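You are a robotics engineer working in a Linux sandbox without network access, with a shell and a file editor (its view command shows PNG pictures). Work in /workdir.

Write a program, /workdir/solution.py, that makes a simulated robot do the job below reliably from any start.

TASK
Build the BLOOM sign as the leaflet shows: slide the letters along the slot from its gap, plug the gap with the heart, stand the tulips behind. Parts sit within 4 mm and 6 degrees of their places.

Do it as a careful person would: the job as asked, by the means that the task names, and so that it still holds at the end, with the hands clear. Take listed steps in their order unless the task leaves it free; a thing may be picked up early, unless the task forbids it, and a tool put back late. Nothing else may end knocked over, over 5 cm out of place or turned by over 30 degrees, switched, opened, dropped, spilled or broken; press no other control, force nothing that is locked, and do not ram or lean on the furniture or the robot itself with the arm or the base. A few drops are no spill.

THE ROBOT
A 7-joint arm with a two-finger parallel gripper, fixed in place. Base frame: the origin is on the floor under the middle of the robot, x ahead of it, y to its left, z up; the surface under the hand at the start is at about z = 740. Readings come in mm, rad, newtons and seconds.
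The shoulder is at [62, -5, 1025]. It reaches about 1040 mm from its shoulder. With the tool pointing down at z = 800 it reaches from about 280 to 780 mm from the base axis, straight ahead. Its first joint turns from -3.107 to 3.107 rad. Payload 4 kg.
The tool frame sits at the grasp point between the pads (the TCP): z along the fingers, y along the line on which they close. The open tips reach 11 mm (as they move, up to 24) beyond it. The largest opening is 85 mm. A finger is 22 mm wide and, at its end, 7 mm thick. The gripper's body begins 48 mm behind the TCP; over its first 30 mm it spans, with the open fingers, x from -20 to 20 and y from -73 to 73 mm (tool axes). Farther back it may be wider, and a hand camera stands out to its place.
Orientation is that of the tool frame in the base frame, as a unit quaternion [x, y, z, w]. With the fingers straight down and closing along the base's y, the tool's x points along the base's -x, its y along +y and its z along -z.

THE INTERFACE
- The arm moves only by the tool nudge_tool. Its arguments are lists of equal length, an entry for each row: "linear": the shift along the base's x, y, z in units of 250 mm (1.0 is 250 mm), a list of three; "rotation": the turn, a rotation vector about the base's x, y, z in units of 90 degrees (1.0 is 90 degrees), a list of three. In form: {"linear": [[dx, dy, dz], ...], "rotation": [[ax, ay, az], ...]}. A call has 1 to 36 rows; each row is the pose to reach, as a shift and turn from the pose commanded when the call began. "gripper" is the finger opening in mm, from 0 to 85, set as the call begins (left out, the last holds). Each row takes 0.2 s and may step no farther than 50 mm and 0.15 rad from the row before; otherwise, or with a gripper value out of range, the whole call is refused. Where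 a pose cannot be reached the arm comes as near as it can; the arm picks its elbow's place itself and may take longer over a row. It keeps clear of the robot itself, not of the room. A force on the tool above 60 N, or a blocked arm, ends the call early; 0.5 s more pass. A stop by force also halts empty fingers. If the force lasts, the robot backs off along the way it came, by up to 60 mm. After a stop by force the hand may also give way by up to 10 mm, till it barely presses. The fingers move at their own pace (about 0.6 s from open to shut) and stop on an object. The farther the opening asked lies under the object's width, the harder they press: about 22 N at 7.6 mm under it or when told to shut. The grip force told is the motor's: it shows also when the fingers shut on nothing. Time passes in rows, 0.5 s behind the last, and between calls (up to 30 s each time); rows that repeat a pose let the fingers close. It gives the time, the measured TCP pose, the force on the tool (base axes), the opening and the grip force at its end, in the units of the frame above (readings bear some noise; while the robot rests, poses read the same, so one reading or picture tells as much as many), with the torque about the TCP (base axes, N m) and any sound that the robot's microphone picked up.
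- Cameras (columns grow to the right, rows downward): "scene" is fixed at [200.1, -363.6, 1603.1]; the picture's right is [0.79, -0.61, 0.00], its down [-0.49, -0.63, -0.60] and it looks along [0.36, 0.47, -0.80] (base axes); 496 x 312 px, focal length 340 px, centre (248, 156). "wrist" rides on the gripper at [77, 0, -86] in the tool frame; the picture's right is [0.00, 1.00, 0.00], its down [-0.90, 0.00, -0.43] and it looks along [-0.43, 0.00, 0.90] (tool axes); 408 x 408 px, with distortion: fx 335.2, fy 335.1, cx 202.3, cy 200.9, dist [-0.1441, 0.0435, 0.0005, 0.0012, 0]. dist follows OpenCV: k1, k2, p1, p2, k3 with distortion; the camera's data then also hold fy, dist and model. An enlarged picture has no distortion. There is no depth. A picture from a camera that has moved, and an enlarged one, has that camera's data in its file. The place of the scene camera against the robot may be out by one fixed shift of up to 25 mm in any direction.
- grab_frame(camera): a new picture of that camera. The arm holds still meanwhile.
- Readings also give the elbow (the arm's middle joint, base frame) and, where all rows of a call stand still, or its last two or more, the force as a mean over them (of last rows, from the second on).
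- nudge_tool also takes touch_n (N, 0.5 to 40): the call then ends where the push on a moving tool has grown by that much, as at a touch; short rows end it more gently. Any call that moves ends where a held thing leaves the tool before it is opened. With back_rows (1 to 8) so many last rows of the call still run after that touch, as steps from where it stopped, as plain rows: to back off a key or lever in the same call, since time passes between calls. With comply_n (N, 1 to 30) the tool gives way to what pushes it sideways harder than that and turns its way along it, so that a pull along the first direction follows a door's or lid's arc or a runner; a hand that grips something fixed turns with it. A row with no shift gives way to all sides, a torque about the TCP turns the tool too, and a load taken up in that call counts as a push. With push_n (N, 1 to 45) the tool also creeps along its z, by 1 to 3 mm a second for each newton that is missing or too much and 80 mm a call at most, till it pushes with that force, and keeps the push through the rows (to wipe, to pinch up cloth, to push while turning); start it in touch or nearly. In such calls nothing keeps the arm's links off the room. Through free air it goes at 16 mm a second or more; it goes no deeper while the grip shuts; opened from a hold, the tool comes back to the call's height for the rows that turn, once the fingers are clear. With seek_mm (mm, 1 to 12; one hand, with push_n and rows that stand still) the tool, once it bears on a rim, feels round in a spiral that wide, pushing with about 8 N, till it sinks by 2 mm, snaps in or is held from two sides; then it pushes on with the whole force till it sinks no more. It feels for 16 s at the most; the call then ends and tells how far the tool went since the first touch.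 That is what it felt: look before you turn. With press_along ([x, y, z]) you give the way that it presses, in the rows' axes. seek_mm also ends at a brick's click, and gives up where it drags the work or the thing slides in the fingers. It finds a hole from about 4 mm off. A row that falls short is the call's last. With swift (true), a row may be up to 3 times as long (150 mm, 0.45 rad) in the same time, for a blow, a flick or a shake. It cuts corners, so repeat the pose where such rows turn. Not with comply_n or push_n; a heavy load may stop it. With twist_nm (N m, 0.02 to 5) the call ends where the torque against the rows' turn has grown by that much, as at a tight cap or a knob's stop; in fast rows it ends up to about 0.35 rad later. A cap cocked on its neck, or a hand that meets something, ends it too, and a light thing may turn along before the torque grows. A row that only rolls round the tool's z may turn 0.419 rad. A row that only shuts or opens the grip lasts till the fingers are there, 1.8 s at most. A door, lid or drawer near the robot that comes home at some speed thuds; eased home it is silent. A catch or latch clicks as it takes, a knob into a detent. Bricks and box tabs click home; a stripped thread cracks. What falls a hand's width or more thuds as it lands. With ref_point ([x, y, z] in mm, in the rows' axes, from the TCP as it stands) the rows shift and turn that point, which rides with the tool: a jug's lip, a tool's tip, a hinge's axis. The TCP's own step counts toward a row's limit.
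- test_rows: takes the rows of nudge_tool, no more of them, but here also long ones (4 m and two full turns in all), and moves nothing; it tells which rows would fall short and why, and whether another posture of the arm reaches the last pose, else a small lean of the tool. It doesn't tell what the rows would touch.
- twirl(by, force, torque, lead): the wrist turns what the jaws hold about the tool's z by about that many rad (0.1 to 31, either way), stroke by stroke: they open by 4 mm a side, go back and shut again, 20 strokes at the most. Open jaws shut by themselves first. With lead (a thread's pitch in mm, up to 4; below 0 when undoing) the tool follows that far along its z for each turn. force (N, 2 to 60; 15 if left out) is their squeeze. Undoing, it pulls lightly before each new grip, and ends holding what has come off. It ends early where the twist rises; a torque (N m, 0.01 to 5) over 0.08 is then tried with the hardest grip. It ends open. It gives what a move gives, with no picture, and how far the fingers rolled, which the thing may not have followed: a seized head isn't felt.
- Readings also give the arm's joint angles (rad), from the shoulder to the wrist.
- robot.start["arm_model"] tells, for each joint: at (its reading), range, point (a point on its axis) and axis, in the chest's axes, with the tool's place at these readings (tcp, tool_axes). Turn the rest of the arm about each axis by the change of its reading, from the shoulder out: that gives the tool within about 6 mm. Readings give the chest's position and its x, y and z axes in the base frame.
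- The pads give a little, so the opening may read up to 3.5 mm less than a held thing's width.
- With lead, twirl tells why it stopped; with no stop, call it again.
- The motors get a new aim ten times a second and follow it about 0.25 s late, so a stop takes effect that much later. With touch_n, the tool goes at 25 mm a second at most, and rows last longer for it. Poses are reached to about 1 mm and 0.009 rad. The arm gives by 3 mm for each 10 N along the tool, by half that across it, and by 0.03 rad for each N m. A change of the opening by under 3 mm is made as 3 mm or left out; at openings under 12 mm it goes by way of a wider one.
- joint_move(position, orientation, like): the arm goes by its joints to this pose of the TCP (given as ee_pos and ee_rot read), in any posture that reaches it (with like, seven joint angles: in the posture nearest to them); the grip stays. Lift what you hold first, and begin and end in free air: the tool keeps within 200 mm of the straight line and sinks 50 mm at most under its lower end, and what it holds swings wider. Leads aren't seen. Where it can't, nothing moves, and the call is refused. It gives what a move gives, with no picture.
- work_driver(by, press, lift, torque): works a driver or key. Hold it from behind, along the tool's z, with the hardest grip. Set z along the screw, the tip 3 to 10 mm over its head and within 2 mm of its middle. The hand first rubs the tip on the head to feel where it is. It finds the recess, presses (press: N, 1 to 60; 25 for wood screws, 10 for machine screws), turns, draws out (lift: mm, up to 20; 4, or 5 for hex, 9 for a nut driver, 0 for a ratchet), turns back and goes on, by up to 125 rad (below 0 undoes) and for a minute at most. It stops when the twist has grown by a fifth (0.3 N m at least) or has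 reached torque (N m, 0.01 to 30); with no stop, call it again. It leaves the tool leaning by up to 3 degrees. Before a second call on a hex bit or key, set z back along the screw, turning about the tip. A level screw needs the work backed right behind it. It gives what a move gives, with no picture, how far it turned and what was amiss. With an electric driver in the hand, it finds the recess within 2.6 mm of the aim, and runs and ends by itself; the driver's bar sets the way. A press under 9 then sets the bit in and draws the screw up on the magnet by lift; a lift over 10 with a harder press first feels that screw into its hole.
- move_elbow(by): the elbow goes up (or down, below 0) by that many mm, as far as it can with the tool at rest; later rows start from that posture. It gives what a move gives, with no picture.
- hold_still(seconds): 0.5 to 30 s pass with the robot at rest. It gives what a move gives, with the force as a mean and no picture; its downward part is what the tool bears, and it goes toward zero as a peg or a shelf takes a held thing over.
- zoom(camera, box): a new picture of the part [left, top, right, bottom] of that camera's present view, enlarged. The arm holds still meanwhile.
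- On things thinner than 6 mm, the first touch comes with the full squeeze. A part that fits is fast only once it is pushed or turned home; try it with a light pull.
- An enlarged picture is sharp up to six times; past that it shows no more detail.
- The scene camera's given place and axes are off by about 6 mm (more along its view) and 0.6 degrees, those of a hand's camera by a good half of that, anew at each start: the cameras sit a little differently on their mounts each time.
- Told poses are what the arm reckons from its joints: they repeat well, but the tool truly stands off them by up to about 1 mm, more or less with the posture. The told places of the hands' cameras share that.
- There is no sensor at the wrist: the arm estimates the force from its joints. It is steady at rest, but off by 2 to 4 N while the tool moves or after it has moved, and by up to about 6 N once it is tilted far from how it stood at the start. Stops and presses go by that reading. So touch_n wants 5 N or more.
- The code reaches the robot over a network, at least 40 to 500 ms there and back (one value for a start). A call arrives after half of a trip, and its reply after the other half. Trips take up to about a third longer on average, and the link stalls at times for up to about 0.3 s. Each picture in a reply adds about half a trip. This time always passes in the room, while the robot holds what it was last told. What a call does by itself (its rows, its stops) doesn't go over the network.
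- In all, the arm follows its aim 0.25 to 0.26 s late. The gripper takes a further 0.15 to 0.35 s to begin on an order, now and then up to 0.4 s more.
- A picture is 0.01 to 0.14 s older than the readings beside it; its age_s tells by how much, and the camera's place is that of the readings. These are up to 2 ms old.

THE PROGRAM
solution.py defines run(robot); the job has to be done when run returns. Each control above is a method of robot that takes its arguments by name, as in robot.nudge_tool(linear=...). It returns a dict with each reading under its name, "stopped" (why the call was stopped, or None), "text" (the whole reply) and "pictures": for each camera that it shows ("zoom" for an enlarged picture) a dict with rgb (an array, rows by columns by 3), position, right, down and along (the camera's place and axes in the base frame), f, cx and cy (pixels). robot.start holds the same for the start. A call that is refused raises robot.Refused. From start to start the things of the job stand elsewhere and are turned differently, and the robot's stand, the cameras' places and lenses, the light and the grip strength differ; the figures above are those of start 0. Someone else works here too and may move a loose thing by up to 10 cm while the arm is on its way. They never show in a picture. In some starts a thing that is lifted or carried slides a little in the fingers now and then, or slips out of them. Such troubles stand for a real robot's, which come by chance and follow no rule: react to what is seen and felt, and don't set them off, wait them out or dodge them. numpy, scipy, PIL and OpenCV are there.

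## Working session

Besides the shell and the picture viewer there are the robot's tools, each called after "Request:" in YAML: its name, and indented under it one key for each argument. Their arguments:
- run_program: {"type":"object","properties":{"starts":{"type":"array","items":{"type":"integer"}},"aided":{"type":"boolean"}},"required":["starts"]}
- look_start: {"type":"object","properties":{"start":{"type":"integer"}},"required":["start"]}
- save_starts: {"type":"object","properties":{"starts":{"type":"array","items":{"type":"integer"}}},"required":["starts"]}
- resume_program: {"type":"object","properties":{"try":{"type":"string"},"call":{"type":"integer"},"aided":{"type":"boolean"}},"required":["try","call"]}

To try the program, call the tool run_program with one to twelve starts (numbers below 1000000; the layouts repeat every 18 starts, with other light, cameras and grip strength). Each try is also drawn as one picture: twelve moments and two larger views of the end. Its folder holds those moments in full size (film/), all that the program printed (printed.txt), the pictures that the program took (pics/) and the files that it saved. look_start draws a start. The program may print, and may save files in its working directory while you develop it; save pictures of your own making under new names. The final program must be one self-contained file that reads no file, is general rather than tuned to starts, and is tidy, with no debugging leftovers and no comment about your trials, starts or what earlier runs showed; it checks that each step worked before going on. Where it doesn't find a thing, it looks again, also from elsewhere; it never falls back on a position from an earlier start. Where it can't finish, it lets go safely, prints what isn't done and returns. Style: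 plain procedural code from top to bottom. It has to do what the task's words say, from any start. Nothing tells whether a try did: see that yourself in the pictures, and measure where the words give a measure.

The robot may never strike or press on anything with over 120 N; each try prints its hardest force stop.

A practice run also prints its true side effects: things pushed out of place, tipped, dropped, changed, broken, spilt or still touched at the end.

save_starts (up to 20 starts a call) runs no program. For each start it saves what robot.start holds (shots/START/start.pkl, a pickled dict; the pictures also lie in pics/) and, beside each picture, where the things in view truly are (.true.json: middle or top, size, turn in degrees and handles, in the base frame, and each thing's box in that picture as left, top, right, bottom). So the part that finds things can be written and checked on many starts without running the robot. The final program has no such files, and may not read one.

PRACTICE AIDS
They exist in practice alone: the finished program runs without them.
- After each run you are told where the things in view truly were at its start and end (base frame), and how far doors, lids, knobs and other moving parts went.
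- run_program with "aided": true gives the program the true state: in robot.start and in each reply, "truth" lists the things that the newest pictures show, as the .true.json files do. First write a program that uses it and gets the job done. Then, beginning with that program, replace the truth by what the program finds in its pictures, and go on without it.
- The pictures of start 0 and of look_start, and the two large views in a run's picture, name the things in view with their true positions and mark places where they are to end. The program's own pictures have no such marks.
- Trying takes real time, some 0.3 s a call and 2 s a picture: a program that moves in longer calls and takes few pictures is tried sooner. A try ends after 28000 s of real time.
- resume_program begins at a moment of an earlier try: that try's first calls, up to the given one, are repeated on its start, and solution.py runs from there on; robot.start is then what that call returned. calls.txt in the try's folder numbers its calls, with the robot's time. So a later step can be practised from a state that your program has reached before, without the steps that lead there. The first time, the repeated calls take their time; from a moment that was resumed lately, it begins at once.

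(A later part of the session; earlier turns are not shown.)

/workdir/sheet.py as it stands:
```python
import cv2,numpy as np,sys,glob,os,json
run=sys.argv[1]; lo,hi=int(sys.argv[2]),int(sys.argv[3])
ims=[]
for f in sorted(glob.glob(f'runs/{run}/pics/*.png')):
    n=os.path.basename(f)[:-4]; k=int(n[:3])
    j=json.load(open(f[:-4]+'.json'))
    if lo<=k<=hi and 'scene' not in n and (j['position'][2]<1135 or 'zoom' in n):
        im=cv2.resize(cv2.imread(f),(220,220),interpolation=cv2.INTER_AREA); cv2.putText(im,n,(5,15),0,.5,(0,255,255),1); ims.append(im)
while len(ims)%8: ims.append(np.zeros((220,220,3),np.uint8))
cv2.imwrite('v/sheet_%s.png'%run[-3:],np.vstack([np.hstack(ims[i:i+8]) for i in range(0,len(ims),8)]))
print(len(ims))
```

Request:
run_program:
  starts: [137,138,139,140,141,142,143,144,145]

```text
start 137: the program ran to its end; ended at 693 s after 277 calls; force stops 0; side effects: none; picture: runs/033_start137/film.png
truly, at the start (base frame, mm): sign letter b middle [51.0, -653.0, 782.0], turned -161.0 degrees; sign letter l middle [129.0, -617.0, 782.0], turned -162.0 degrees; sign letter o middle [697.0, -150.0, 781.0], turned -98.0 degrees; sign letter o middle [590.0, -132.0, 781.0], turned -123.0 degrees; sign letter m middle [176.0, -688.0, 782.0], turned -169.0 degrees; heart block middle [285.0, -429.0, 771.0], turned -108.0 degrees; red wooden tulip middle [411.0, -596.0, 818.0], turned -135.0 degrees; yellow wooden tulip middle [537.0, -463.0, 751.0], turned 43.0 degrees; purple wooden tulip middle [460.0, -547.0, 818.0], turned -135.0 degrees; slotted sign plinth middle [375.0, -460.0, 755.0], turned -135.0 degrees
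truly, at the end (base frame, mm): sign letter b middle [463.0, -346.0, 794.0], turned -135.0 degrees; sign letter l middle [423.0, -385.0, 794.0], turned -135.0 degrees; sign letter o middle [344.0, -464.0, 793.0], turned 45.0 degrees; sign letter o middle [384.0, -424.0, 793.0], turned -135.0 degrees; sign letter m middle [305.0, -503.0, 794.0], turned -135.0 degrees; heart block middle [262.0, -547.0, 783.0], turned 44.0 degrees; red wooden tulip middle [471.0, -395.0, 820.0], turned 11.0 degrees; yellow wooden tulip middle [390.0, -477.0, 820.0], turned 135.0 degrees; purple wooden tulip middle [311.0, -556.0, 820.0], turned 178.0 degrees; slotted sign plinth middle [374.0, -460.0, 755.0], turned -135.0 degrees; drying block middle [460.0, -544.0, 755.0], turned -135.0 degrees
The sign is built.

start 138: the program ran to its end; ended at 739 s after 305 calls; force stops 0; side effects: none; picture: runs/033_start138/film.png
truly, at the start (base frame, mm): sign letter b middle [512.0, -610.0, 782.0], turned 10.0 degrees; sign letter l middle [555.0, -407.0, 782.0], turned -89.0 degrees; sign letter o middle [631.0, 253.0, 781.0], turned -170.0 degrees; sign letter o middle [489.0, 176.0, 781.0], turned 66.0 degrees; sign letter m middle [666.0, -367.0, 782.0], turned -19.0 degrees; heart block middle [625.0, 160.0, 771.0], turned -26.0 degrees; red wooden tulip middle [753.0, -267.0, 751.0], turned -139.0 degrees; yellow wooden tulip middle [722.0, -36.0, 818.0], turned -79.0 degrees; purple wooden tulip middle [735.0, -105.0, 818.0], turned -79.0 degrees
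truly, at the end (base frame, mm): sign letter b middle [572.0, 35.0, 794.0], turned -90.0 degrees; sign letter l middle [571.0, -21.0, 794.0], turned -90.0 degrees; sign letter o middle [572.0, -133.0, 793.0], turned 90.0 degrees; sign letter o middle [572.0, -77.0, 793.0], turned -90.0 degrees; sign letter m middle [572.0, -188.0, 794.0], turned -90.0 degrees; heart block middle [572.0, -249.0, 783.0], turned -90.0 degrees; red wooden tulip middle [616.0, 5.0, 820.0], turned -173.0 degrees; yellow wooden tulip middle [614.0, -110.0, 820.0], turned 56.0 degrees; purple wooden tulip middle [613.0, -222.0, 820.0], turned -19.0 degrees; slotted sign plinth middle [590.0, -109.0, 755.0], turned -90.0 degrees; drying block middle [733.0, -104.0, 755.0], turned -79.0 degrees
The sign is built.

start 139: the program ran to its end; ended at 643 s after 297 calls; force stops 0; side effects: none; picture: runs/033_start139/film.png
truly, at the start (base frame, mm): sign letter b middle [642.0, -310.0, 782.0], turned 84.0 degrees; sign letter l middle [506.0, -270.0, 782.0], turned -68.0 degrees; sign letter o middle [604.0, 365.0, 781.0], turned -80.0 degrees; sign letter o middle [466.0, 225.0, 781.0], turned -122.0 degrees; sign letter m middle [662.0, -215.0, 782.0], turned 125.0 degrees; heart block middle [679.0, 405.0, 771.0], turned 111.0 degrees; red wooden tulip middle [694.0, -102.0, 751.0], turned 25.0 degrees; yellow wooden tulip middle [681.0, 135.0, 818.0], turned -83.0 degrees; purple wooden tulip middle [689.0, 65.0, 818.0], turned -83.0 degrees; slotted sign plinth middle [590.0, 40.0, 755.0], turned -90.0 degrees; drying block middle [687.0, 66.0, 755.0], turned -83.0 degrees
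truly, at the end (base frame, mm): sign letter b middle [572.0, 185.0, 794.0], turned -90.0 degrees; sign letter l middle [573.0, 129.0, 794.0], turned -90.0 degrees; sign letter o middle [572.0, 73.0, 793.0], turned 90.0 degrees; sign letter o middle [572.0, 18.0, 793.0], turned 90.0 degrees; sign letter m middle [572.0, -38.0, 794.0], turned -90.0 degrees; heart block middle [572.0, -99.0, 783.0], turned -90.0 degrees; red wooden tulip middle [616.0, 154.0, 820.0], turned -170.0 degrees; yellow wooden tulip middle [614.0, 41.0, 820.0], turned 48.0 degrees; purple wooden tulip middle [614.0, -69.0, 820.0], turned 60.0 degrees; slotted sign plinth middle [590.0, 41.0, 755.0], turned -90.0 degrees; drying block middle [687.0, 66.0, 755.0], turned -83.0 degrees
The sign is built.

start 140: the program ran to its end; ended at 736 s after 328 calls; force stops 0; side effects: none; picture: runs/033_start140/film.png
truly, at the start (base frame, mm): sign letter b middle [680.0, -468.0, 782.0], turned 84.0 degrees; sign letter l middle [604.0, -380.0, 782.0], turned 77.0 degrees; sign letter o middle [565.0, 301.0, 781.0], turned 109.0 degrees; sign letter o middle [426.0, 81.0, 781.0], turned -82.0 degrees; sign letter m middle [663.0, -344.0, 782.0], turned -102.0 degrees; heart block middle [655.0, 312.0, 771.0], turned 36.0 degrees; red wooden tulip middle [731.0, -104.0, 751.0], turned -41.0 degrees; yellow wooden tulip middle [765.0, 95.0, 818.0], turned -105.0 degrees; purple wooden tulip middle [747.0, 28.0, 818.0], turned -105.0 degrees; slotted sign plinth middle [590.0, -60.0, 755.0], turned -90.0 degrees
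truly, at the end (base frame, mm): sign letter b middle [573.0, 85.0, 794.0], turned -90.0 degrees; sign letter l middle [572.0, 29.0, 794.0], turned -90.0 degrees; sign letter o middle [573.0, -82.0, 793.0], turned -90.0 degrees; sign letter o middle [572.0, -27.0, 793.0], turned 90.0 degrees; sign letter m middle [573.0, -138.0, 794.0], turned -90.0 degrees; heart block middle [572.0, -200.0, 783.0], turned -91.0 degrees; red wooden tulip middle [614.0, 51.0, 820.0], turned -172.0 degrees; yellow wooden tulip middle [614.0, -57.0, 820.0], turned 30.0 degrees; purple wooden tulip middle [614.0, -172.0, 820.0], turned 40.0 degrees; slotted sign plinth middle [590.0, -59.0, 755.0], turned -90.0 degrees; drying block middle [746.0, 30.0, 755.0], turned -105.0 degrees
Setback: the L has left the fingers
The sign is built.

start 141: the program ran to its end; ended at 671 s after 294 calls; force stops 0; side effects: none; picture: runs/033_start141/film.png
truly, at the start (base frame, mm): sign letter b middle [550.0, -457.0, 782.0], turned -137.0 degrees; sign letter l middle [570.0, -363.0, 782.0], turned -55.0 degrees; sign letter o middle [630.0, 246.0, 781.0], turned -110.0 degrees; sign letter o middle [489.0, 165.0, 781.0], turned 39.0 degrees; sign letter m middle [707.0, -373.0, 782.0], turned 140.0 degrees; heart block middle [725.0, 102.0, 771.0], turned 174.0 degrees; red wooden tulip middle [700.0, -191.0, 751.0], turned 63.0 degrees; yellow wooden tulip middle [672.0, 35.0, 751.0], turned -17.0 degrees; purple wooden tulip middle [712.0, -61.0, 818.0], turned -90.0 degrees; slotted sign plinth middle [590.0, -60.0, 755.0], turned -90.0 degrees; drying block middle [710.0, -60.0, 755.0], turned -90.0 degrees
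truly, at the end (base frame, mm): sign letter b middle [571.0, 85.0, 794.0], turned -90.0 degrees; sign letter l middle [572.0, 29.0, 794.0], turned -90.0 degrees; sign letter o middle [572.0, -27.0, 793.0], turned 90.0 degrees; sign letter o middle [572.0, -82.0, 793.0], turned -90.0 degrees; sign letter m middle [572.0, -138.0, 794.0], turned -90.0 degrees; heart block middle [572.0, -198.0, 783.0], turned 90.0 degrees; red wooden tulip middle [615.0, 55.0, 820.0], turned -170.0 degrees; yellow wooden tulip middle [614.0, -57.0, 820.0], turned 128.0 degrees; purple wooden tulip middle [613.0, -171.0, 820.0], turned 51.0 degrees; slotted sign plinth middle [589.0, -59.0, 755.0], turned -90.0 degrees; drying block middle [710.0, -60.0, 755.0], turned -90.0 degrees
The sign is built.

start 142: the program ran to its end; ended at 717 s after 305 calls; force stops 0; side effects: none; picture: runs/033_start142/film.png
truly, at the start (base frame, mm): sign letter b middle [466.0, -266.0, 782.0], turned -100.0 degrees; sign letter l middle [473.0, -65.0, 782.0], turned -120.0 degrees; sign letter o middle [495.0, 480.0, 781.0], turned 92.0 degrees; sign letter o middle [550.0, 377.0, 781.0], turned 29.0 degrees; sign letter m middle [782.0, -121.0, 782.0], turned -104.0 degrees; heart block middle [657.0, 415.0, 771.0], turned 75.0 degrees; red wooden tulip middle [703.0, 3.0, 751.0], turned -135.0 degrees; yellow wooden tulip middle [697.0, 258.0, 751.0], turned 124.0 degrees; purple wooden tulip middle [712.0, 139.0, 818.0], turned -90.0 degrees; slotted sign plinth middle [590.0, 140.0, 755.0], turned -90.0 degrees; drying block middle [710.0, 140.0, 755.0], turned -90.0 degrees
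truly, at the end (base frame, mm): sign letter b middle [572.0, 285.0, 794.0], turned -90.0 degrees; sign letter l middle [573.0, 229.0, 794.0], turned -90.0 degrees; sign letter o middle [572.0, 173.0, 793.0], turned -90.0 degrees; sign letter o middle [572.0, 118.0, 793.0], turned -90.0 degrees; sign letter m middle [573.0, 62.0, 794.0], turned -90.0 degrees; heart block middle [573.0, 1.0, 783.0], turned 90.0 degrees; red wooden tulip middle [613.0, 255.0, 820.0], turned -178.0 degrees; yellow wooden tulip middle [614.0, 140.0, 820.0], turned -178.0 degrees; purple wooden tulip middle [613.0, 27.0, 820.0], turned 48.0 degrees; slotted sign plinth middle [590.0, 141.0, 755.0], turned -90.0 degrees; drying block middle [710.0, 140.0, 755.0], turned -90.0 degrees
The sign is built.

start 143: the program ran to its end; ended at 663 s after 265 calls; force stops 0; side effects: none; picture: runs/033_start143/film.png
truly, at the start (base frame, mm): sign letter b middle [53.0, -648.0, 782.0], turned -160.0 degrees; sign letter l middle [140.0, -575.0, 782.0], turned -106.0 degrees; sign letter o middle [731.0, -49.0, 781.0], turned 63.0 degrees; sign letter o middle [579.0, -124.0, 781.0], turned -133.0 degrees; sign letter m middle [240.0, -677.0, 782.0], turned -124.0 degrees; heart block middle [679.0, -266.0, 771.0], turned -23.0 degrees; red wooden tulip middle [453.0, -563.0, 818.0], turned -133.0 degrees; yellow wooden tulip middle [549.0, -461.0, 818.0], turned -133.0 degrees; purple wooden tulip middle [501.0, -512.0, 818.0], turned -133.0 degrees; slotted sign plinth middle [410.0, -424.0, 755.0], turned -135.0 degrees; drying block middle [500.0, -510.0, 755.0], turned -133.0 degrees
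truly, at the end (base frame, mm): sign letter b middle [500.0, -309.0, 794.0], turned -135.0 degrees; sign letter l middle [461.0, -349.0, 794.0], turned -135.0 degrees; sign letter o middle [382.0, -428.0, 793.0], turned -135.0 degrees; sign letter o middle [421.0, -388.0, 793.0], turned 45.0 degrees; sign letter m middle [343.0, -467.0, 794.0], turned -135.0 degrees; heart block middle [300.0, -510.0, 783.0], turned -135.0 degrees; red wooden tulip middle [510.0, -362.0, 820.0], turned 11.0 degrees; yellow wooden tulip middle [428.0, -441.0, 820.0], turned -3.0 degrees; purple wooden tulip middle [349.0, -520.0, 820.0], turned 21.0 degrees; slotted sign plinth middle [411.0, -424.0, 755.0], turned -135.0 degrees; drying block middle [499.0, -509.0, 755.0], turned -134.0 degrees
The sign is built.

start 144: the program ran to its end; ended at 736 s after 307 calls; force stops 0; side effects: none; picture: runs/033_start144/film.png
truly, at the start (base frame, mm): sign letter b middle [618.0, -272.0, 782.0], turned -118.0 degrees; sign letter l middle [533.0, -235.0, 782.0], turned 83.0 degrees; sign letter o middle [549.0, 403.0, 781.0], turned 142.0 degrees; sign letter o middle [436.0, 275.0, 781.0], turned -98.0 degrees; sign letter m middle [688.0, -226.0, 782.0], turned -96.0 degrees; heart block middle [795.0, 19.0, 771.0], turned 23.0 degrees; red wooden tulip middle [708.0, -82.0, 751.0], turned 91.0 degrees; yellow wooden tulip middle [720.0, 168.0, 751.0], turned -90.0 degrees; purple wooden tulip middle [711.0, 52.0, 818.0], turned -90.0 degrees; slotted sign plinth middle [590.0, 40.0, 755.0], turned -90.0 degrees; drying block middle [709.0, 53.0, 755.0], turned -90.0 degrees
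truly, at the end (base frame, mm): sign letter b middle [572.0, 185.0, 794.0], turned -90.0 degrees; sign letter l middle [573.0, 129.0, 794.0], turned -90.0 degrees; sign letter o middle [572.0, 73.0, 793.0], turned 90.0 degrees; sign letter o middle [572.0, 18.0, 793.0], turned -90.0 degrees; sign letter m middle [572.0, -38.0, 794.0], turned -90.0 degrees; heart block middle [572.0, -100.0, 783.0], turned -90.0 degrees; red wooden tulip middle [614.0, 153.0, 820.0], turned -177.0 degrees; yellow wooden tulip middle [613.0, 43.0, 820.0], turned 180.0 degrees; purple wooden tulip middle [614.0, -71.0, 820.0], turned 34.0 degrees; slotted sign plinth middle [590.0, 41.0, 755.0], turned -90.0 degrees; drying block middle [710.0, 53.0, 755.0], turned -90.0 degrees
The sign is built.

start 145: the program ran to its end; ended at 843 s after 310 calls; force stops 0; side effects: none; picture: runs/033_start145/film.png
truly, at the start (base frame, mm): sign letter b middle [90.0, -606.0, 782.0], turned -128.0 degrees; sign letter l middle [119.0, -667.0, 782.0], turned -161.0 degrees; sign letter o middle [623.0, -332.0, 781.0], turned -106.0 degrees; sign letter o middle [486.0, -301.0, 781.0], turned 34.0 degrees; sign letter m middle [190.0, -744.0, 782.0], turned -164.0 degrees; heart block middle [554.0, -177.0, 771.0], turned 90.0 degrees; red wooden tulip middle [375.0, -631.0, 818.0], turned -135.0 degrees; yellow wooden tulip middle [557.0, -454.0, 756.0], turned 48.0 degrees; purple wooden tulip middle [514.0, -487.0, 751.0], turned -105.0 degrees
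truly, at the end (base frame, mm): sign letter b middle [430.0, -380.0, 794.0], turned -135.0 degrees; sign letter l middle [390.0, -419.0, 794.0], turned -135.0 degrees; sign letter o middle [311.0, -498.0, 793.0], turned 45.0 degrees; sign letter o middle [351.0, -459.0, 793.0], turned -135.0 degrees; sign letter m middle [271.0, -537.0, 794.0], turned -135.0 degrees; heart block middle [229.0, -580.0, 783.0], turned -135.0 degrees; red wooden tulip middle [436.0, -432.0, 820.0], turned 14.0 degrees; yellow wooden tulip middle [355.0, -511.0, 820.0], turned 143.0 degrees; purple wooden tulip middle [277.0, -590.0, 820.0], turned -19.0 degrees; slotted sign plinth middle [340.0, -494.0, 755.0], turned -135.0 degrees; drying block middle [425.0, -580.0, 755.0], turned -135.0 degrees
The sign is built.
```

Request:
run_program:
  starts: [146,147,148,149,150,151,152,153,154]

```text
start 146: the program ran to its end; ended at 623 s after 287 calls; force stops 0; side effects: none; picture: runs/034_start146/film.png
truly, at the start (base frame, mm): sign letter b middle [748.0, -298.0, 782.0], turned -49.0 degrees; sign letter l middle [533.0, -237.0, 782.0], turned 26.0 degrees; sign letter o middle [655.0, 344.0, 781.0], turned 118.0 degrees; sign letter o middle [463.0, 360.0, 781.0], turned -101.0 degrees; sign letter m middle [691.0, -205.0, 782.0], turned 105.0 degrees; heart block middle [605.0, 440.0, 771.0], turned -26.0 degrees; red wooden tulip middle [690.0, -94.0, 751.0], turned 48.0 degrees; yellow wooden tulip middle [712.0, 109.0, 818.0], turned -90.0 degrees; purple wooden tulip middle [712.0, 39.0, 818.0], turned -90.0 degrees
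truly, at the end (base frame, mm): sign letter b middle [571.0, 185.0, 794.0], turned -90.0 degrees; sign letter l middle [572.0, 129.0, 794.0], turned -90.0 degrees; sign letter o middle [572.0, 18.0, 793.0], turned 90.0 degrees; sign letter o middle [572.0, 73.0, 793.0], turned 90.0 degrees; sign letter m middle [572.0, -38.0, 794.0], turned -90.0 degrees; heart block middle [572.0, -98.0, 783.0], turned 90.0 degrees; red wooden tulip middle [614.0, 153.0, 820.0], turned -169.0 degrees; yellow wooden tulip middle [613.0, 41.0, 820.0], turned 47.0 degrees; purple wooden tulip middle [614.0, -71.0, 820.0], turned 63.0 degrees; slotted sign plinth middle [590.0, 41.0, 755.0], turned -90.0 degrees; drying block middle [710.0, 40.0, 755.0], turned -90.0 degrees
The sign is built.

start 147: the program ran to its end; ended at 741 s after 291 calls; force stops 0; side effects: none; picture: runs/034_start147/film.png
truly, at the start (base frame, mm): sign letter b middle [267.0, -685.0, 782.0], turned 66.0 degrees; sign letter l middle [194.0, -479.0, 782.0], turned 41.0 degrees; sign letter o middle [676.0, -90.0, 781.0], turned -125.0 degrees; sign letter o middle [514.0, -191.0, 781.0], turned -52.0 degrees; sign letter m middle [428.0, -682.0, 782.0], turned -131.0 degrees; heart block middle [661.0, -251.0, 771.0], turned 119.0 degrees; red wooden tulip middle [417.0, -576.0, 818.0], turned -128.0 degrees; yellow wooden tulip middle [361.0, -249.0, 751.0], turned 73.0 degrees; purple wooden tulip middle [460.0, -521.0, 818.0], turned -128.0 degrees
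truly, at the end (base frame, mm): sign letter b middle [500.0, -309.0, 794.0], turned -135.0 degrees; sign letter l middle [461.0, -349.0, 794.0], turned -135.0 degrees; sign letter o middle [422.0, -388.0, 793.0], turned 45.0 degrees; sign letter o middle [382.0, -428.0, 793.0], turned -135.0 degrees; sign letter m middle [342.0, -467.0, 794.0], turned -135.0 degrees; heart block middle [299.0, -511.0, 783.0], turned 45.0 degrees; red wooden tulip middle [509.0, -360.0, 820.0], turned 22.0 degrees; yellow wooden tulip middle [430.0, -442.0, 820.0], turned 104.0 degrees; purple wooden tulip middle [350.0, -517.0, 820.0], turned 9.0 degrees; slotted sign plinth middle [411.0, -424.0, 755.0], turned -135.0 degrees; drying block middle [460.0, -519.0, 755.0], turned -128.0 degrees
The sign is built.

start 148: the program ran to its end; ended at 683 s after 310 calls; force stops 0; side effects: none; picture: runs/034_start148/film.png
truly, at the start (base frame, mm): sign letter b middle [678.0, -301.0, 782.0], turned 10.0 degrees; sign letter l middle [435.0, -84.0, 782.0], turned -8.0 degrees; sign letter o middle [619.0, 490.0, 781.0], turned 133.0 degrees; sign letter o middle [644.0, 410.0, 781.0], turned -123.0 degrees; sign letter m middle [735.0, -163.0, 782.0], turned -92.0 degrees; heart block middle [521.0, 621.0, 771.0], turned 65.0 degrees; red wooden tulip middle [702.0, -31.0, 751.0], turned 137.0 degrees; yellow wooden tulip middle [705.0, 245.0, 818.0], turned -97.0 degrees; purple wooden tulip middle [697.0, 175.0, 818.0], turned -97.0 degrees; slotted sign plinth middle [590.0, 140.0, 755.0], turned -90.0 degrees; drying block middle [695.0, 176.0, 755.0], turned -97.0 degrees
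truly, at the end (base frame, mm): sign letter b middle [572.0, 285.0, 794.0], turned -90.0 degrees; sign letter l middle [573.0, 229.0, 794.0], turned -90.0 degrees; sign letter o middle [572.0, 118.0, 793.0], turned -90.0 degrees; sign letter o middle [572.0, 173.0, 793.0], turned -90.0 degrees; sign letter m middle [573.0, 62.0, 794.0], turned -90.0 degrees; heart block middle [572.0, 0.0, 783.0], turned -90.0 degrees; red wooden tulip middle [617.0, 254.0, 820.0], turned -179.0 degrees; yellow wooden tulip middle [612.0, 142.0, 820.0], turned 39.0 degrees; purple wooden tulip middle [616.0, 27.0, 820.0], turned 58.0 degrees; slotted sign plinth middle [590.0, 141.0, 755.0], turned -90.0 degrees; drying block middle [695.0, 176.0, 755.0], turned -97.0 degrees
The sign is built.

start 149: the program ran to its end; ended at 702 s after 297 calls; force stops 0; side effects: none; picture: runs/034_start149/film.png
truly, at the start (base frame, mm): sign letter b middle [686.0, -264.0, 782.0], turned -159.0 degrees; sign letter l middle [457.0, -143.0, 782.0], turned -123.0 degrees; sign letter o middle [536.0, 515.0, 781.0], turned 78.0 degrees; sign letter o middle [531.0, 381.0, 781.0], turned -148.0 degrees; sign letter m middle [754.0, -52.0, 782.0], turned -125.0 degrees; heart block middle [708.0, 432.0, 771.0], turned -78.0 degrees; red wooden tulip middle [744.0, 33.0, 818.0], turned -87.0 degrees; yellow wooden tulip middle [731.0, 232.0, 751.0], turned 106.0 degrees; purple wooden tulip middle [741.0, 103.0, 818.0], turned -87.0 degrees; slotted sign plinth middle [590.0, 140.0, 755.0], turned -90.0 degrees; drying block middle [739.0, 104.0, 755.0], turned -87.0 degrees
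truly, at the end (base frame, mm): sign letter b middle [572.0, 285.0, 794.0], turned -90.0 degrees; sign letter l middle [573.0, 229.0, 794.0], turned -90.0 degrees; sign letter o middle [573.0, 117.0, 793.0], turned 90.0 degrees; sign letter o middle [573.0, 173.0, 793.0], turned 90.0 degrees; sign letter m middle [573.0, 62.0, 794.0], turned -90.0 degrees; heart block middle [572.0, 2.0, 783.0], turned 90.0 degrees; red wooden tulip middle [615.0, 253.0, 820.0], turned 61.0 degrees; yellow wooden tulip middle [614.0, 143.0, 820.0], turned -177.0 degrees; purple wooden tulip middle [615.0, 29.0, 820.0], turned 42.0 degrees; slotted sign plinth middle [591.0, 141.0, 755.0], turned -90.0 degrees; drying block middle [739.0, 104.0, 755.0], turned -87.0 degrees
The sign is built.

start 150: the program ran to its end; ended at 823 s after 364 calls; force stops 0; side effects: none; picture: runs/034_start150/film.png
truly, at the start (base frame, mm): sign letter b middle [121.0, -558.0, 782.0], turned 58.0 degrees; sign letter l middle [82.0, -647.0, 782.0], turned -154.0 degrees; sign letter o middle [695.0, -296.0, 781.0], turned -174.0 degrees; sign letter o middle [471.0, -266.0, 781.0], turned -124.0 degrees; sign letter m middle [203.0, -779.0, 782.0], turned 30.0 degrees; heart block middle [560.0, -454.0, 771.0], turned -162.0 degrees; red wooden tulip middle [306.0, -730.0, 751.0], turned -167.0 degrees; yellow wooden tulip middle [458.0, -531.0, 818.0], turned -139.0 degrees; purple wooden tulip middle [405.0, -577.0, 818.0], turned -139.0 degrees; slotted sign plinth middle [340.0, -495.0, 755.0], turned -135.0 degrees
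truly, at the end (base frame, mm): sign letter b middle [428.0, -379.0, 794.0], turned -135.0 degrees; sign letter l middle [389.0, -418.0, 794.0], turned -135.0 degrees; sign letter o middle [310.0, -498.0, 793.0], turned -135.0 degrees; sign letter o middle [350.0, -458.0, 793.0], turned 45.0 degrees; sign letter m middle [271.0, -537.0, 794.0], turned -135.0 degrees; heart block middle [227.0, -580.0, 783.0], turned 45.0 degrees; red wooden tulip middle [435.0, -431.0, 820.0], turned 145.0 degrees; yellow wooden tulip middle [357.0, -510.0, 820.0], turned 174.0 degrees; purple wooden tulip middle [275.0, -592.0, 820.0], turned -179.0 degrees; slotted sign plinth middle [340.0, -494.0, 755.0], turned -135.0 degrees; drying block middle [405.0, -574.0, 755.0], turned -139.0 degrees
Setback: the O sticks in the slot
Setback: the purple does not stand at its place
The sign is built.

start 151: the program ran to its end; ended at 740 s after 311 calls; force stops 0; side effects: none; picture: runs/034_start151/film.png
truly, at the start (base frame, mm): sign letter b middle [665.0, -313.0, 782.0], turned -147.0 degrees; sign letter l middle [473.0, -132.0, 782.0], turned 81.0 degrees; sign letter o middle [620.0, 423.0, 781.0], turned -90.0 degrees; sign letter o middle [510.0, 357.0, 781.0], turned -40.0 degrees; sign letter m middle [730.0, -280.0, 782.0], turned 93.0 degrees; heart block middle [508.0, 24.0, 771.0], turned 87.0 degrees; red wooden tulip middle [783.0, -159.0, 751.0], turned -39.0 degrees; yellow wooden tulip middle [719.0, 64.0, 751.0], turned 83.0 degrees; purple wooden tulip middle [738.0, -47.0, 818.0], turned -79.0 degrees; slotted sign plinth middle [590.0, 40.0, 755.0], turned -90.0 degrees
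truly, at the end (base frame, mm): sign letter b middle [573.0, 185.0, 794.0], turned -90.0 degrees; sign letter l middle [573.0, 129.0, 794.0], turned -90.0 degrees; sign letter o middle [573.0, 18.0, 793.0], turned -90.0 degrees; sign letter o middle [573.0, 73.0, 793.0], turned 90.0 degrees; sign letter m middle [573.0, -39.0, 794.0], turned -90.0 degrees; heart block middle [572.0, -99.0, 783.0], turned -90.0 degrees; red wooden tulip middle [614.0, 152.0, 820.0], turned 179.0 degrees; yellow wooden tulip middle [615.0, 41.0, 820.0], turned -173.0 degrees; purple wooden tulip middle [612.0, -69.0, 820.0], turned 61.0 degrees; slotted sign plinth middle [590.0, 41.0, 755.0], turned -90.0 degrees; drying block middle [736.0, -47.0, 755.0], turned -79.0 degrees
The sign is built.

start 152: the program ran to its end; ended at 1911 s after 907 calls; force stops 0; side effects: none; picture: runs/034_start152/film.png
truly, at the start (base frame, mm): sign letter b middle [633.0, -350.0, 782.0], turned -31.0 degrees; sign letter l middle [507.0, -218.0, 782.0], turned -67.0 degrees; sign letter o middle [508.0, 367.0, 781.0], turned -39.0 degrees; sign letter o middle [481.0, 256.0, 781.0], turned 76.0 degrees; sign letter m middle [661.0, -272.0, 782.0], turned -63.0 degrees; heart block middle [608.0, 429.0, 771.0], turned -22.0 degrees; red wooden tulip middle [723.0, -130.0, 751.0], turned -124.0 degrees; yellow wooden tulip middle [694.0, 88.0, 818.0], turned -84.0 degrees; purple wooden tulip middle [701.0, 19.0, 818.0], turned -84.0 degrees; slotted sign plinth middle [590.0, 40.0, 755.0], turned -90.0 degrees
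truly, at the end (base frame, mm): sign letter b middle [572.0, 194.0, 805.0], turned -91.0 degrees; sign letter l middle [572.0, 138.0, 803.0], turned -90.0 degrees; sign letter o middle [571.0, 27.0, 799.0], turned -90.0 degrees; sign letter o middle [572.0, 83.0, 801.0], turned -90.0 degrees; sign letter m middle [571.0, -31.0, 797.0], turned -90.0 degrees; heart block middle [571.0, -90.0, 784.0], turned 90.0 degrees; red wooden tulip middle [616.0, 159.0, 830.0], turned -7.0 degrees; yellow wooden tulip middle [616.0, 47.0, 826.0], turned 61.0 degrees; purple wooden tulip middle [615.0, -65.0, 822.0], turned 65.0 degrees; slotted sign plinth middle [590.0, 52.0, 761.0], turned -90.0 degrees; drying block middle [699.0, 20.0, 755.0], turned -84.0 degrees
Setback: the O has left the fingers
Setback: the O does not come up
Setback: the O has left the fingers
Setback: the heart has left the fingers
Setback: the red has left the fingers
Setback: the red has left the fingers
Setback: the M does not stand at its place
Setback: the M does not stand at its place
Setback: the M does not stand at its place
Setback: the M does not stand at its place
Setback: the M does not stand at its place
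Setback: the M does not stand at its place
Setback: the M does not stand at its place
Setback: the M does not stand at its place
Not done: M, heart, red, yellow, purple

start 153: the program ran to its end; ended at 921 s after 340 calls; force stops 0; side effects: none; picture: runs/034_start153/film.png
truly, at the start (base frame, mm): sign letter b middle [490.0, -467.0, 782.0], turned 129.0 degrees; sign letter l middle [504.0, -299.0, 782.0], turned 155.0 degrees; sign letter o middle [483.0, 244.0, 781.0], turned -137.0 degrees; sign letter o middle [590.0, 268.0, 781.0], turned 127.0 degrees; sign letter m middle [726.0, -296.0, 782.0], turned -71.0 degrees; heart block middle [672.0, 222.0, 771.0], turned -153.0 degrees; red wooden tulip middle [710.0, -200.0, 756.0], turned 103.0 degrees; yellow wooden tulip middle [711.0, 64.0, 751.0], turned -69.0 degrees; purple wooden tulip middle [712.0, -61.0, 818.0], turned -90.0 degrees; slotted sign plinth middle [590.0, -60.0, 755.0], turned -90.0 degrees
truly, at the end (base frame, mm): sign letter b middle [571.0, 83.0, 794.0], turned -90.0 degrees; sign letter l middle [571.0, 28.0, 794.0], turned -90.0 degrees; sign letter o middle [571.0, -84.0, 793.0], turned -90.0 degrees; sign letter o middle [572.0, -28.0, 793.0], turned -90.0 degrees; sign letter m middle [572.0, -140.0, 794.0], turned -90.0 degrees; heart block middle [571.0, -200.0, 783.0], turned 90.0 degrees; red wooden tulip middle [613.0, 51.0, 820.0], turned 178.0 degrees; yellow wooden tulip middle [613.0, -61.0, 820.0], turned -144.0 degrees; purple wooden tulip middle [612.0, -170.0, 820.0], turned 52.0 degrees; slotted sign plinth middle [589.0, -61.0, 755.0], turned -90.0 degrees; drying block middle [710.0, -60.0, 755.0], turned -90.0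 degrees
Setback: the purple does not stand at its place
The sign is built.

start 154: the program ran to its end; ended at 612 s after 306 calls; force stops 0; side effects: none; picture: runs/034_start154/film.png
truly, at the start (base frame, mm): sign letter b middle [592.0, -489.0, 782.0], turned 17.0 degrees; sign letter l middle [461.0, -224.0, 782.0], turned 103.0 degrees; sign letter o middle [696.0, 213.0, 781.0], turned -15.0 degrees; sign letter o middle [558.0, 171.0, 781.0], turned 163.0 degrees; sign letter m middle [702.0, -328.0, 782.0], turned -124.0 degrees; heart block middle [379.0, 110.0, 771.0], turned 78.0 degrees; red wooden tulip middle [698.0, -172.0, 818.0], turned -92.0 degrees; yellow wooden tulip middle [703.0, -32.0, 818.0], turned -92.0 degrees; purple wooden tulip middle [701.0, -102.0, 818.0], turned -92.0 degrees; slotted sign plinth middle [590.0, -60.0, 755.0], turned -90.0 degrees; drying block middle [699.0, -101.0, 755.0], turned -92.0 degrees
truly, at the end (base frame, mm): sign letter b middle [572.0, 85.0, 794.0], turned -90.0 degrees; sign letter l middle [573.0, 29.0, 794.0], turned -90.0 degrees; sign letter o middle [573.0, -27.0, 793.0], turned 90.0 degrees; sign letter o middle [572.0, -82.0, 793.0], turned -90.0 degrees; sign letter m middle [572.0, -138.0, 794.0], turned -90.0 degrees; heart block middle [573.0, -200.0, 783.0], turned -90.0 degrees; red wooden tulip middle [614.0, 53.0, 820.0], turned 63.0 degrees; yellow wooden tulip middle [614.0, -59.0, 820.0], turned 54.0 degrees; purple wooden tulip middle [615.0, -173.0, 820.0], turned 60.0 degrees; slotted sign plinth middle [590.0, -59.0, 755.0], turned -90.0 degrees; drying block middle [699.0, -101.0, 755.0], turned -92.0 degrees
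The sign is built.
```

```bash
cd /workdir; python sheet.py 034_start152 120 330; sed -n 95,215p runs/034_start152/calls.txt | awk '{printf "%s:%s:%s ", $1,$2,substr($4,1,4)}' | cut -c1-2200
```

```text
32
95:233.1:nudg 96:234.4:nudg 97:236.4:nudg 98:242.9:nudg 99:243.1:grab 100:244.6:nudg 101:244.7:grab 102:245.9:nudg 103:247.4:nudg 104:248.3:nudg 105:249.2:nudg 106:250.1:nudg 107:250.9:nudg 108:251.8:nudg 109:252.7:nudg 110:254.7:nudg 111:255.9:nudg 112:257.2:nudg 113:264.4:nudg 114:266.4:nudg 115:267.7:nudg 116:269.2:nudg 117:269.4:grab 118:273.1:nudg 119:273.3:zoom 120:279.1:nudg 121:279.3:zoom 122:283.9:nudg 123:284.2:grab 124:285.2:nudg 125:288.5:nudg 126:289.5:nudg 127:291.0:nudg 128:293.1:nudg 129:296.7:nudg 130:298.0:nudg 131:299.5:nudg 132:300.5:move 133:305.1:nudg 134:305.3:grab 135:307.4:nudg 136:307.6:grab 137:309.8:nudg 138:310.0:grab 139:312.2:nudg 140:312.4:grab 141:314.6:nudg 142:314.7:grab 143:316.9:nudg 144:317.1:grab 145:319.3:nudg 146:319.5:grab 147:321.7:nudg 148:321.8:grab 149:324.0:nudg 150:324.2:grab 151:326.6:nudg 152:326.7:grab 153:328.9:nudg 154:329.1:grab 155:363.5:nudg 156:363.7:zoom 157:370.3:nudg 158:370.5:zoom 159:381.9:nudg 160:382.1:zoom 161:386.6:nudg 162:386.7:zoom 163:406.7:nudg 164:406.9:grab 165:408.1:nudg 166:411.4:nudg 167:412.3:nudg 168:414.2:nudg 169:416.3:nudg 170:418.6:nudg 171:427.2:nudg 172:429.0:nudg 173:430.3:nudg 174:431.8:nudg 175:432.8:move 176:437.3:nudg 177:437.5:grab 178:439.6:nudg 179:439.8:grab 180:442.1:nudg 181:442.3:grab 182:444.5:nudg 183:444.7:grab 184:446.9:nudg 185:447.1:grab 186:449.1:nudg 187:449.3:grab 188:451.5:nudg 189:451.6:grab 190:453.8:nudg 191:454.0:grab 192:456.1:nudg 193:456.3:grab 194:458.5:nudg 195:458.7:grab 196:461.0:nudg 197:461.2:grab 198:497.3:nudg 199:497.5:zoom 200:504.1:nudg 201:504.3:zoom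 202:517.6:nudg 203:517.8:zoom 204:522.2:nudg 205:522.4:zoom 206:544.2:nudg 207:544.4:grab 208:545.6:nudg 209:549.0:nudg 210:550.0:nudg 211:551.9:nudg 212:553.9:nudg 213:562.0:nudg 214:562.2:grab 215:563.4:nudg 
```

View /workdir/v/sheet_152.png

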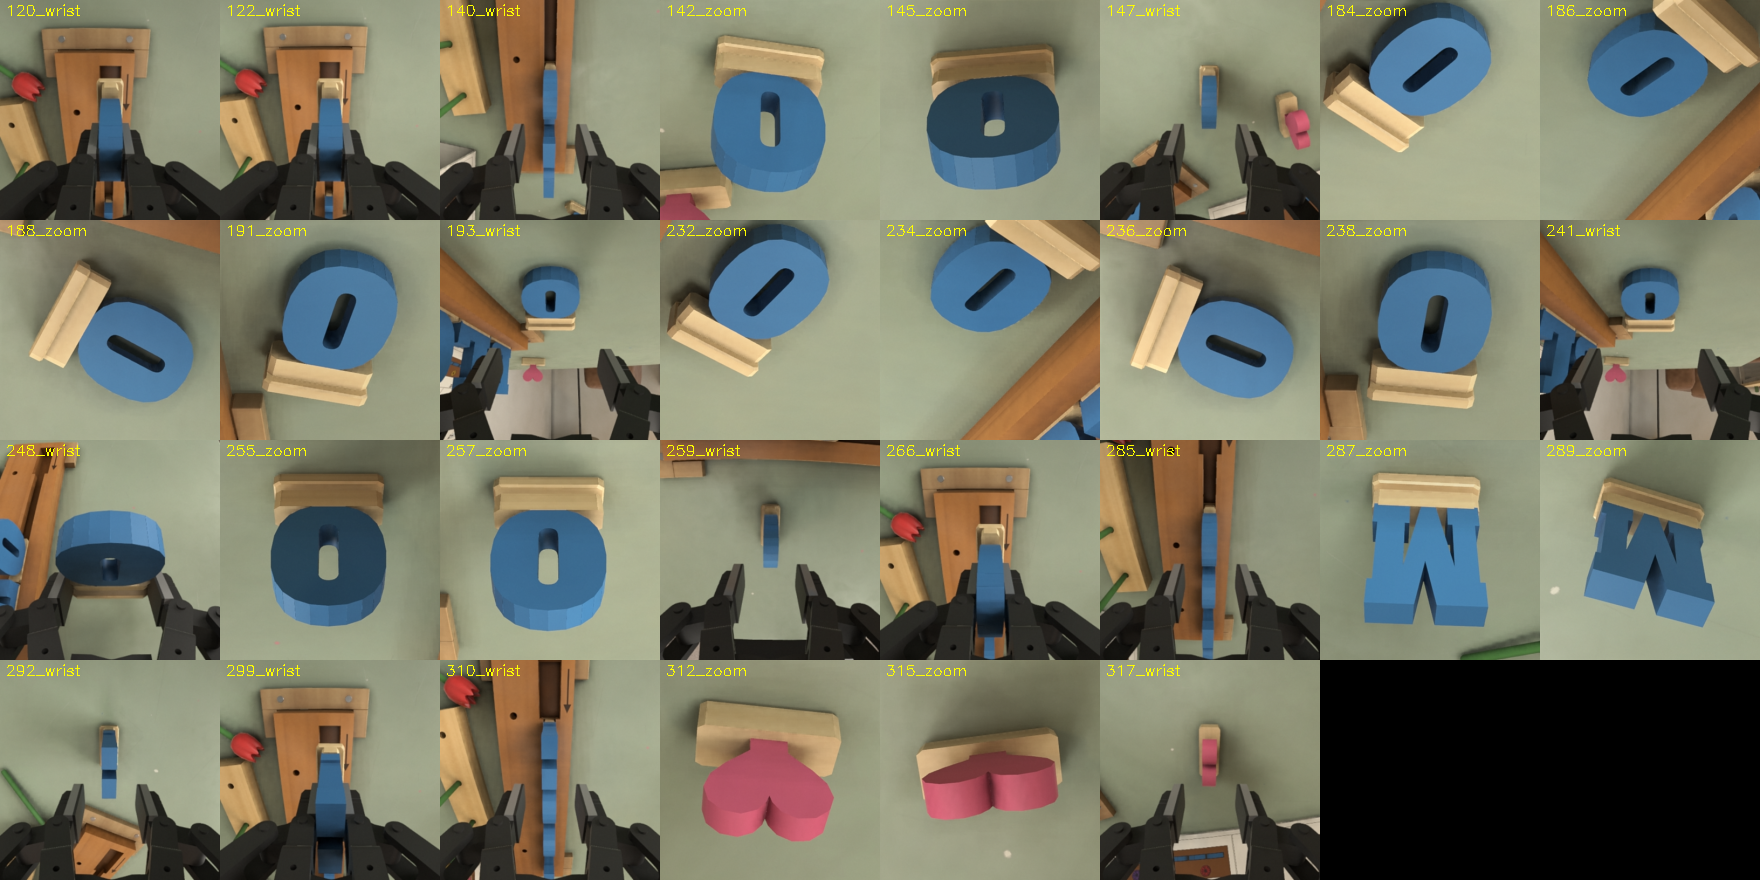

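```bash
cd /workdir; cmp solution.py keep/v27_clean.py && echo same; wc -l solution.py; ls runs/034_start152; ls runs/034_start152/pics | grep png | tail -n 5; cat runs/034_start152/printed.txt | head -60; cat sheet.py; grep -nE "open\(|truth|pickle|imwrite|np\.save|np\.load" solution.py
```

```text
same
1689 solution.py
calls.txt
film
film.png
pics
printed.txt
solution.py
945_wrist.png
948_zoom.png
950_zoom.png
952_wrist.png
962_wrist.png
Setback: the O has left the fingers
Setback: the O does not come up
Setback: the O has left the fingers
Setback: the heart has left the fingers
Setback: the red has left the fingers
Setback: the red has left the fingers
Setback: the M does not stand at its place
Setback: the M does not stand at its place
Setback: the M does not stand at its place
Setback: the M does not stand at its place
Setback: the M does not stand at its place
Setback: the M does not stand at its place
Setback: the M does not stand at its place
Setback: the M does not stand at its place
Not done: M, heart, red, yellow, purple
import cv2,numpy as np,sys,glob,os,json
run=sys.argv[1]; lo,hi=int(sys.argv[2]),int(sys.argv[3])
ims=[]
for f in sorted(glob.glob(f'runs/{run}/pics/*.png')):
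    n=os.path.basename(f)[:-4]; k=int(n[:3])
    j=json.load(open(f[:-4]+'.json'))
    if lo<=k<=hi and 'scene' not in n and (j['position'][2]<1135 or 'zoom' in n):
        im=cv2.resize(cv2.imread(f),(220,220),interpolation=cv2.INTER_AREA); cv2.putText(im,n,(5,15),0,.5,(0,255,255),1); ims.append(im)
while len(ims)%8: ims.append(np.zeros((220,220,3),np.uint8))
cv2.imwrite('v/sheet_%s.png'%run[-3:],np.vstack([np.hstack(ims[i:i+8]) for i in range(0,len(ims),8)]))
print(len(ims))
```

```bash
cd /workdir; wc -l runs/034_start152/calls.txt; sed -n '325,470p' runs/034_start152/calls.txt | cut -c1-200
```

```text
907 runs/034_start152/calls.txt
325 799.9 s nudge_tool
326 800.8 s nudge_tool
327 801.7 s nudge_tool
328 802.6 s nudge_tool
329 803.5 s nudge_tool
330 805.4 s nudge_tool
331 806.7 s nudge_tool
332 808.2 s nudge_tool
333 808.4 s grab_frame
334 829.8 s nudge_tool
335 830.0 s zoom
336 838.0 s nudge_tool
337 838.2 s zoom
338 848.3 s nudge_tool
339 849.1 s nudge_tool
340 849.3 s grab_frame
341 850.3 s nudge_tool
342 853.6 s nudge_tool
343 854.5 s nudge_tool
344 856.2 s nudge_tool
345 858.5 s nudge_tool
346 866.7 s nudge_tool
347 867.6 s nudge_tool
348 867.7 s grab_frame
349 869.1 s nudge_tool
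350 870.2 s nudge_tool
351 870.4 s zoom
352 871.4 s nudge_tool
353 872.3 s nudge_tool
354 873.1 s nudge_tool
355 874.1 s nudge_tool
356 876.3 s nudge_tool
357 877.6 s nudge_tool
358 879.2 s nudge_tool
359 879.4 s grab_frame
360 899.1 s nudge_tool
361 899.3 s zoom
362 907.4 s nudge_tool
363 907.6 s zoom
364 917.6 s nudge_tool
365 919.0 s nudge_tool
366 919.2 s grab_frame
367 920.4 s nudge_tool
368 923.6 s nudge_tool
369 924.5 s nudge_tool
370 925.8 s nudge_tool
371 927.9 s nudge_tool
372 936.1 s nudge_tool
373 937.2 s nudge_tool
374 937.3 s grab_frame
375 938.8 s nudge_tool
376 939.8 s nudge_tool
377 940.0 s zoom
378 941.0 s nudge_tool
379 941.9 s nudge_tool
380 944.2 s nudge_tool
381 945.5 s nudge_tool
382 947.0 s nudge_tool
383 947.1 s grab_frame
384 952.6 s nudge_tool
385 952.7 s zoom
386 957.3 s nudge_tool
387 957.5 s zoom
388 971.9 s nudge_tool
389 972.0 s grab_frame
390 973.1 s nudge_tool
391 976.4 s nudge_tool
392 977.3 s nudge_tool
393 978.6 s nudge_tool
394 980.7 s nudge_tool
395 986.9 s nudge_tool
396 987.1 s grab_frame
397 988.5 s nudge_tool
398 993.4 s nudge_tool
399 994.5 s nudge_tool
400 996.0 s nudge_tool
401 1000.4 s nudge_tool
402 1000.6 s zoom
403 1003.6 s nudge_tool
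404 1003.8 s zoom
405 1013.2 s nudge_tool
406 1013.4 s grab_frame
407 1014.5 s nudge_tool
408 1017.9 s nudge_tool
409 1018.7 s nudge_tool
410 1020.2 s nudge_tool
411 1022.3 s nudge_tool
412 1025.4 s nudge_tool
413 1027.8 s move_elbow
414 1034.3 s nudge_tool
415 1034.5 s grab_frame
416 1036.7 s nudge_tool
417 1036.8 s grab_frame
418 1039.0 s nudge_tool
419 1039.2 s grab_frame
420 1041.4 s nudge_tool
421 1041.6 s grab_frame
422 1043.8 s nudge_tool
423 1044.0 s grab_frame
424 1046.2 s nudge_tool
425 1046.4 s grab_frame
426 1048.6 s nudge_tool
427 1048.8 s grab_frame
428 1050.9 s nudge_tool
429 1051.1 s grab_frame
430 1053.4 s nudge_tool
431 1053.6 s grab_frame
432 1055.9 s nudge_tool
433 1056.1 s grab_frame
434 1058.3 s nudge_tool
435 1058.5 s grab_frame
436 1069.2 s nudge_tool
437 1069.3 s grab_frame
438 1071.3 s nudge_tool
439 1071.5 s grab_frame
440 1073.8 s nudge_tool
441 1074.0 s grab_frame
442 1076.3 s nudge_tool
443 1076.5 s grab_frame
444 1078.8 s nudge_tool
445 1079.0 s grab_frame
446 1081.3 s nudge_tool
447 1081.5 s grab_frame
448 1083.5 s nudge_tool
449 1083.7 s grab_frame
450 1086.5 s nudge_tool
451 1086.7 s grab_frame
452 1088.6 s nudge_tool
453 1088.8 s grab_frame
454 1090.8 s nudge_tool
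455 1091.0 s grab_frame
456 1093.2 s nudge_tool
457 1093.3 s grab_frame
458 1095.3 s nudge_tool
459 1095.6 s grab_frame
460 1097.6 s nudge_tool
461 1097.8 s grab_frame
462 1108.0 s nudge_tool
463 1108.2 s zoom
464 1111.6 s nudge_tool
465 1111.8 s zoom
466 1127.1 s nudge_tool
467 1127.2 s grab_frame
468 1128.3 s nudge_tool
469 1131.6 s nudge_tool
470 1132.5 s nudge_tool
```

```bash
cd /workdir; python sheet.py 034_start152 330 560; cp v/sheet_152.png v/sheet_152a.png; python sheet.py 034_start152 560 780; cp v/sheet_152.png v/sheet_152b.png
```

```text
40
16
```

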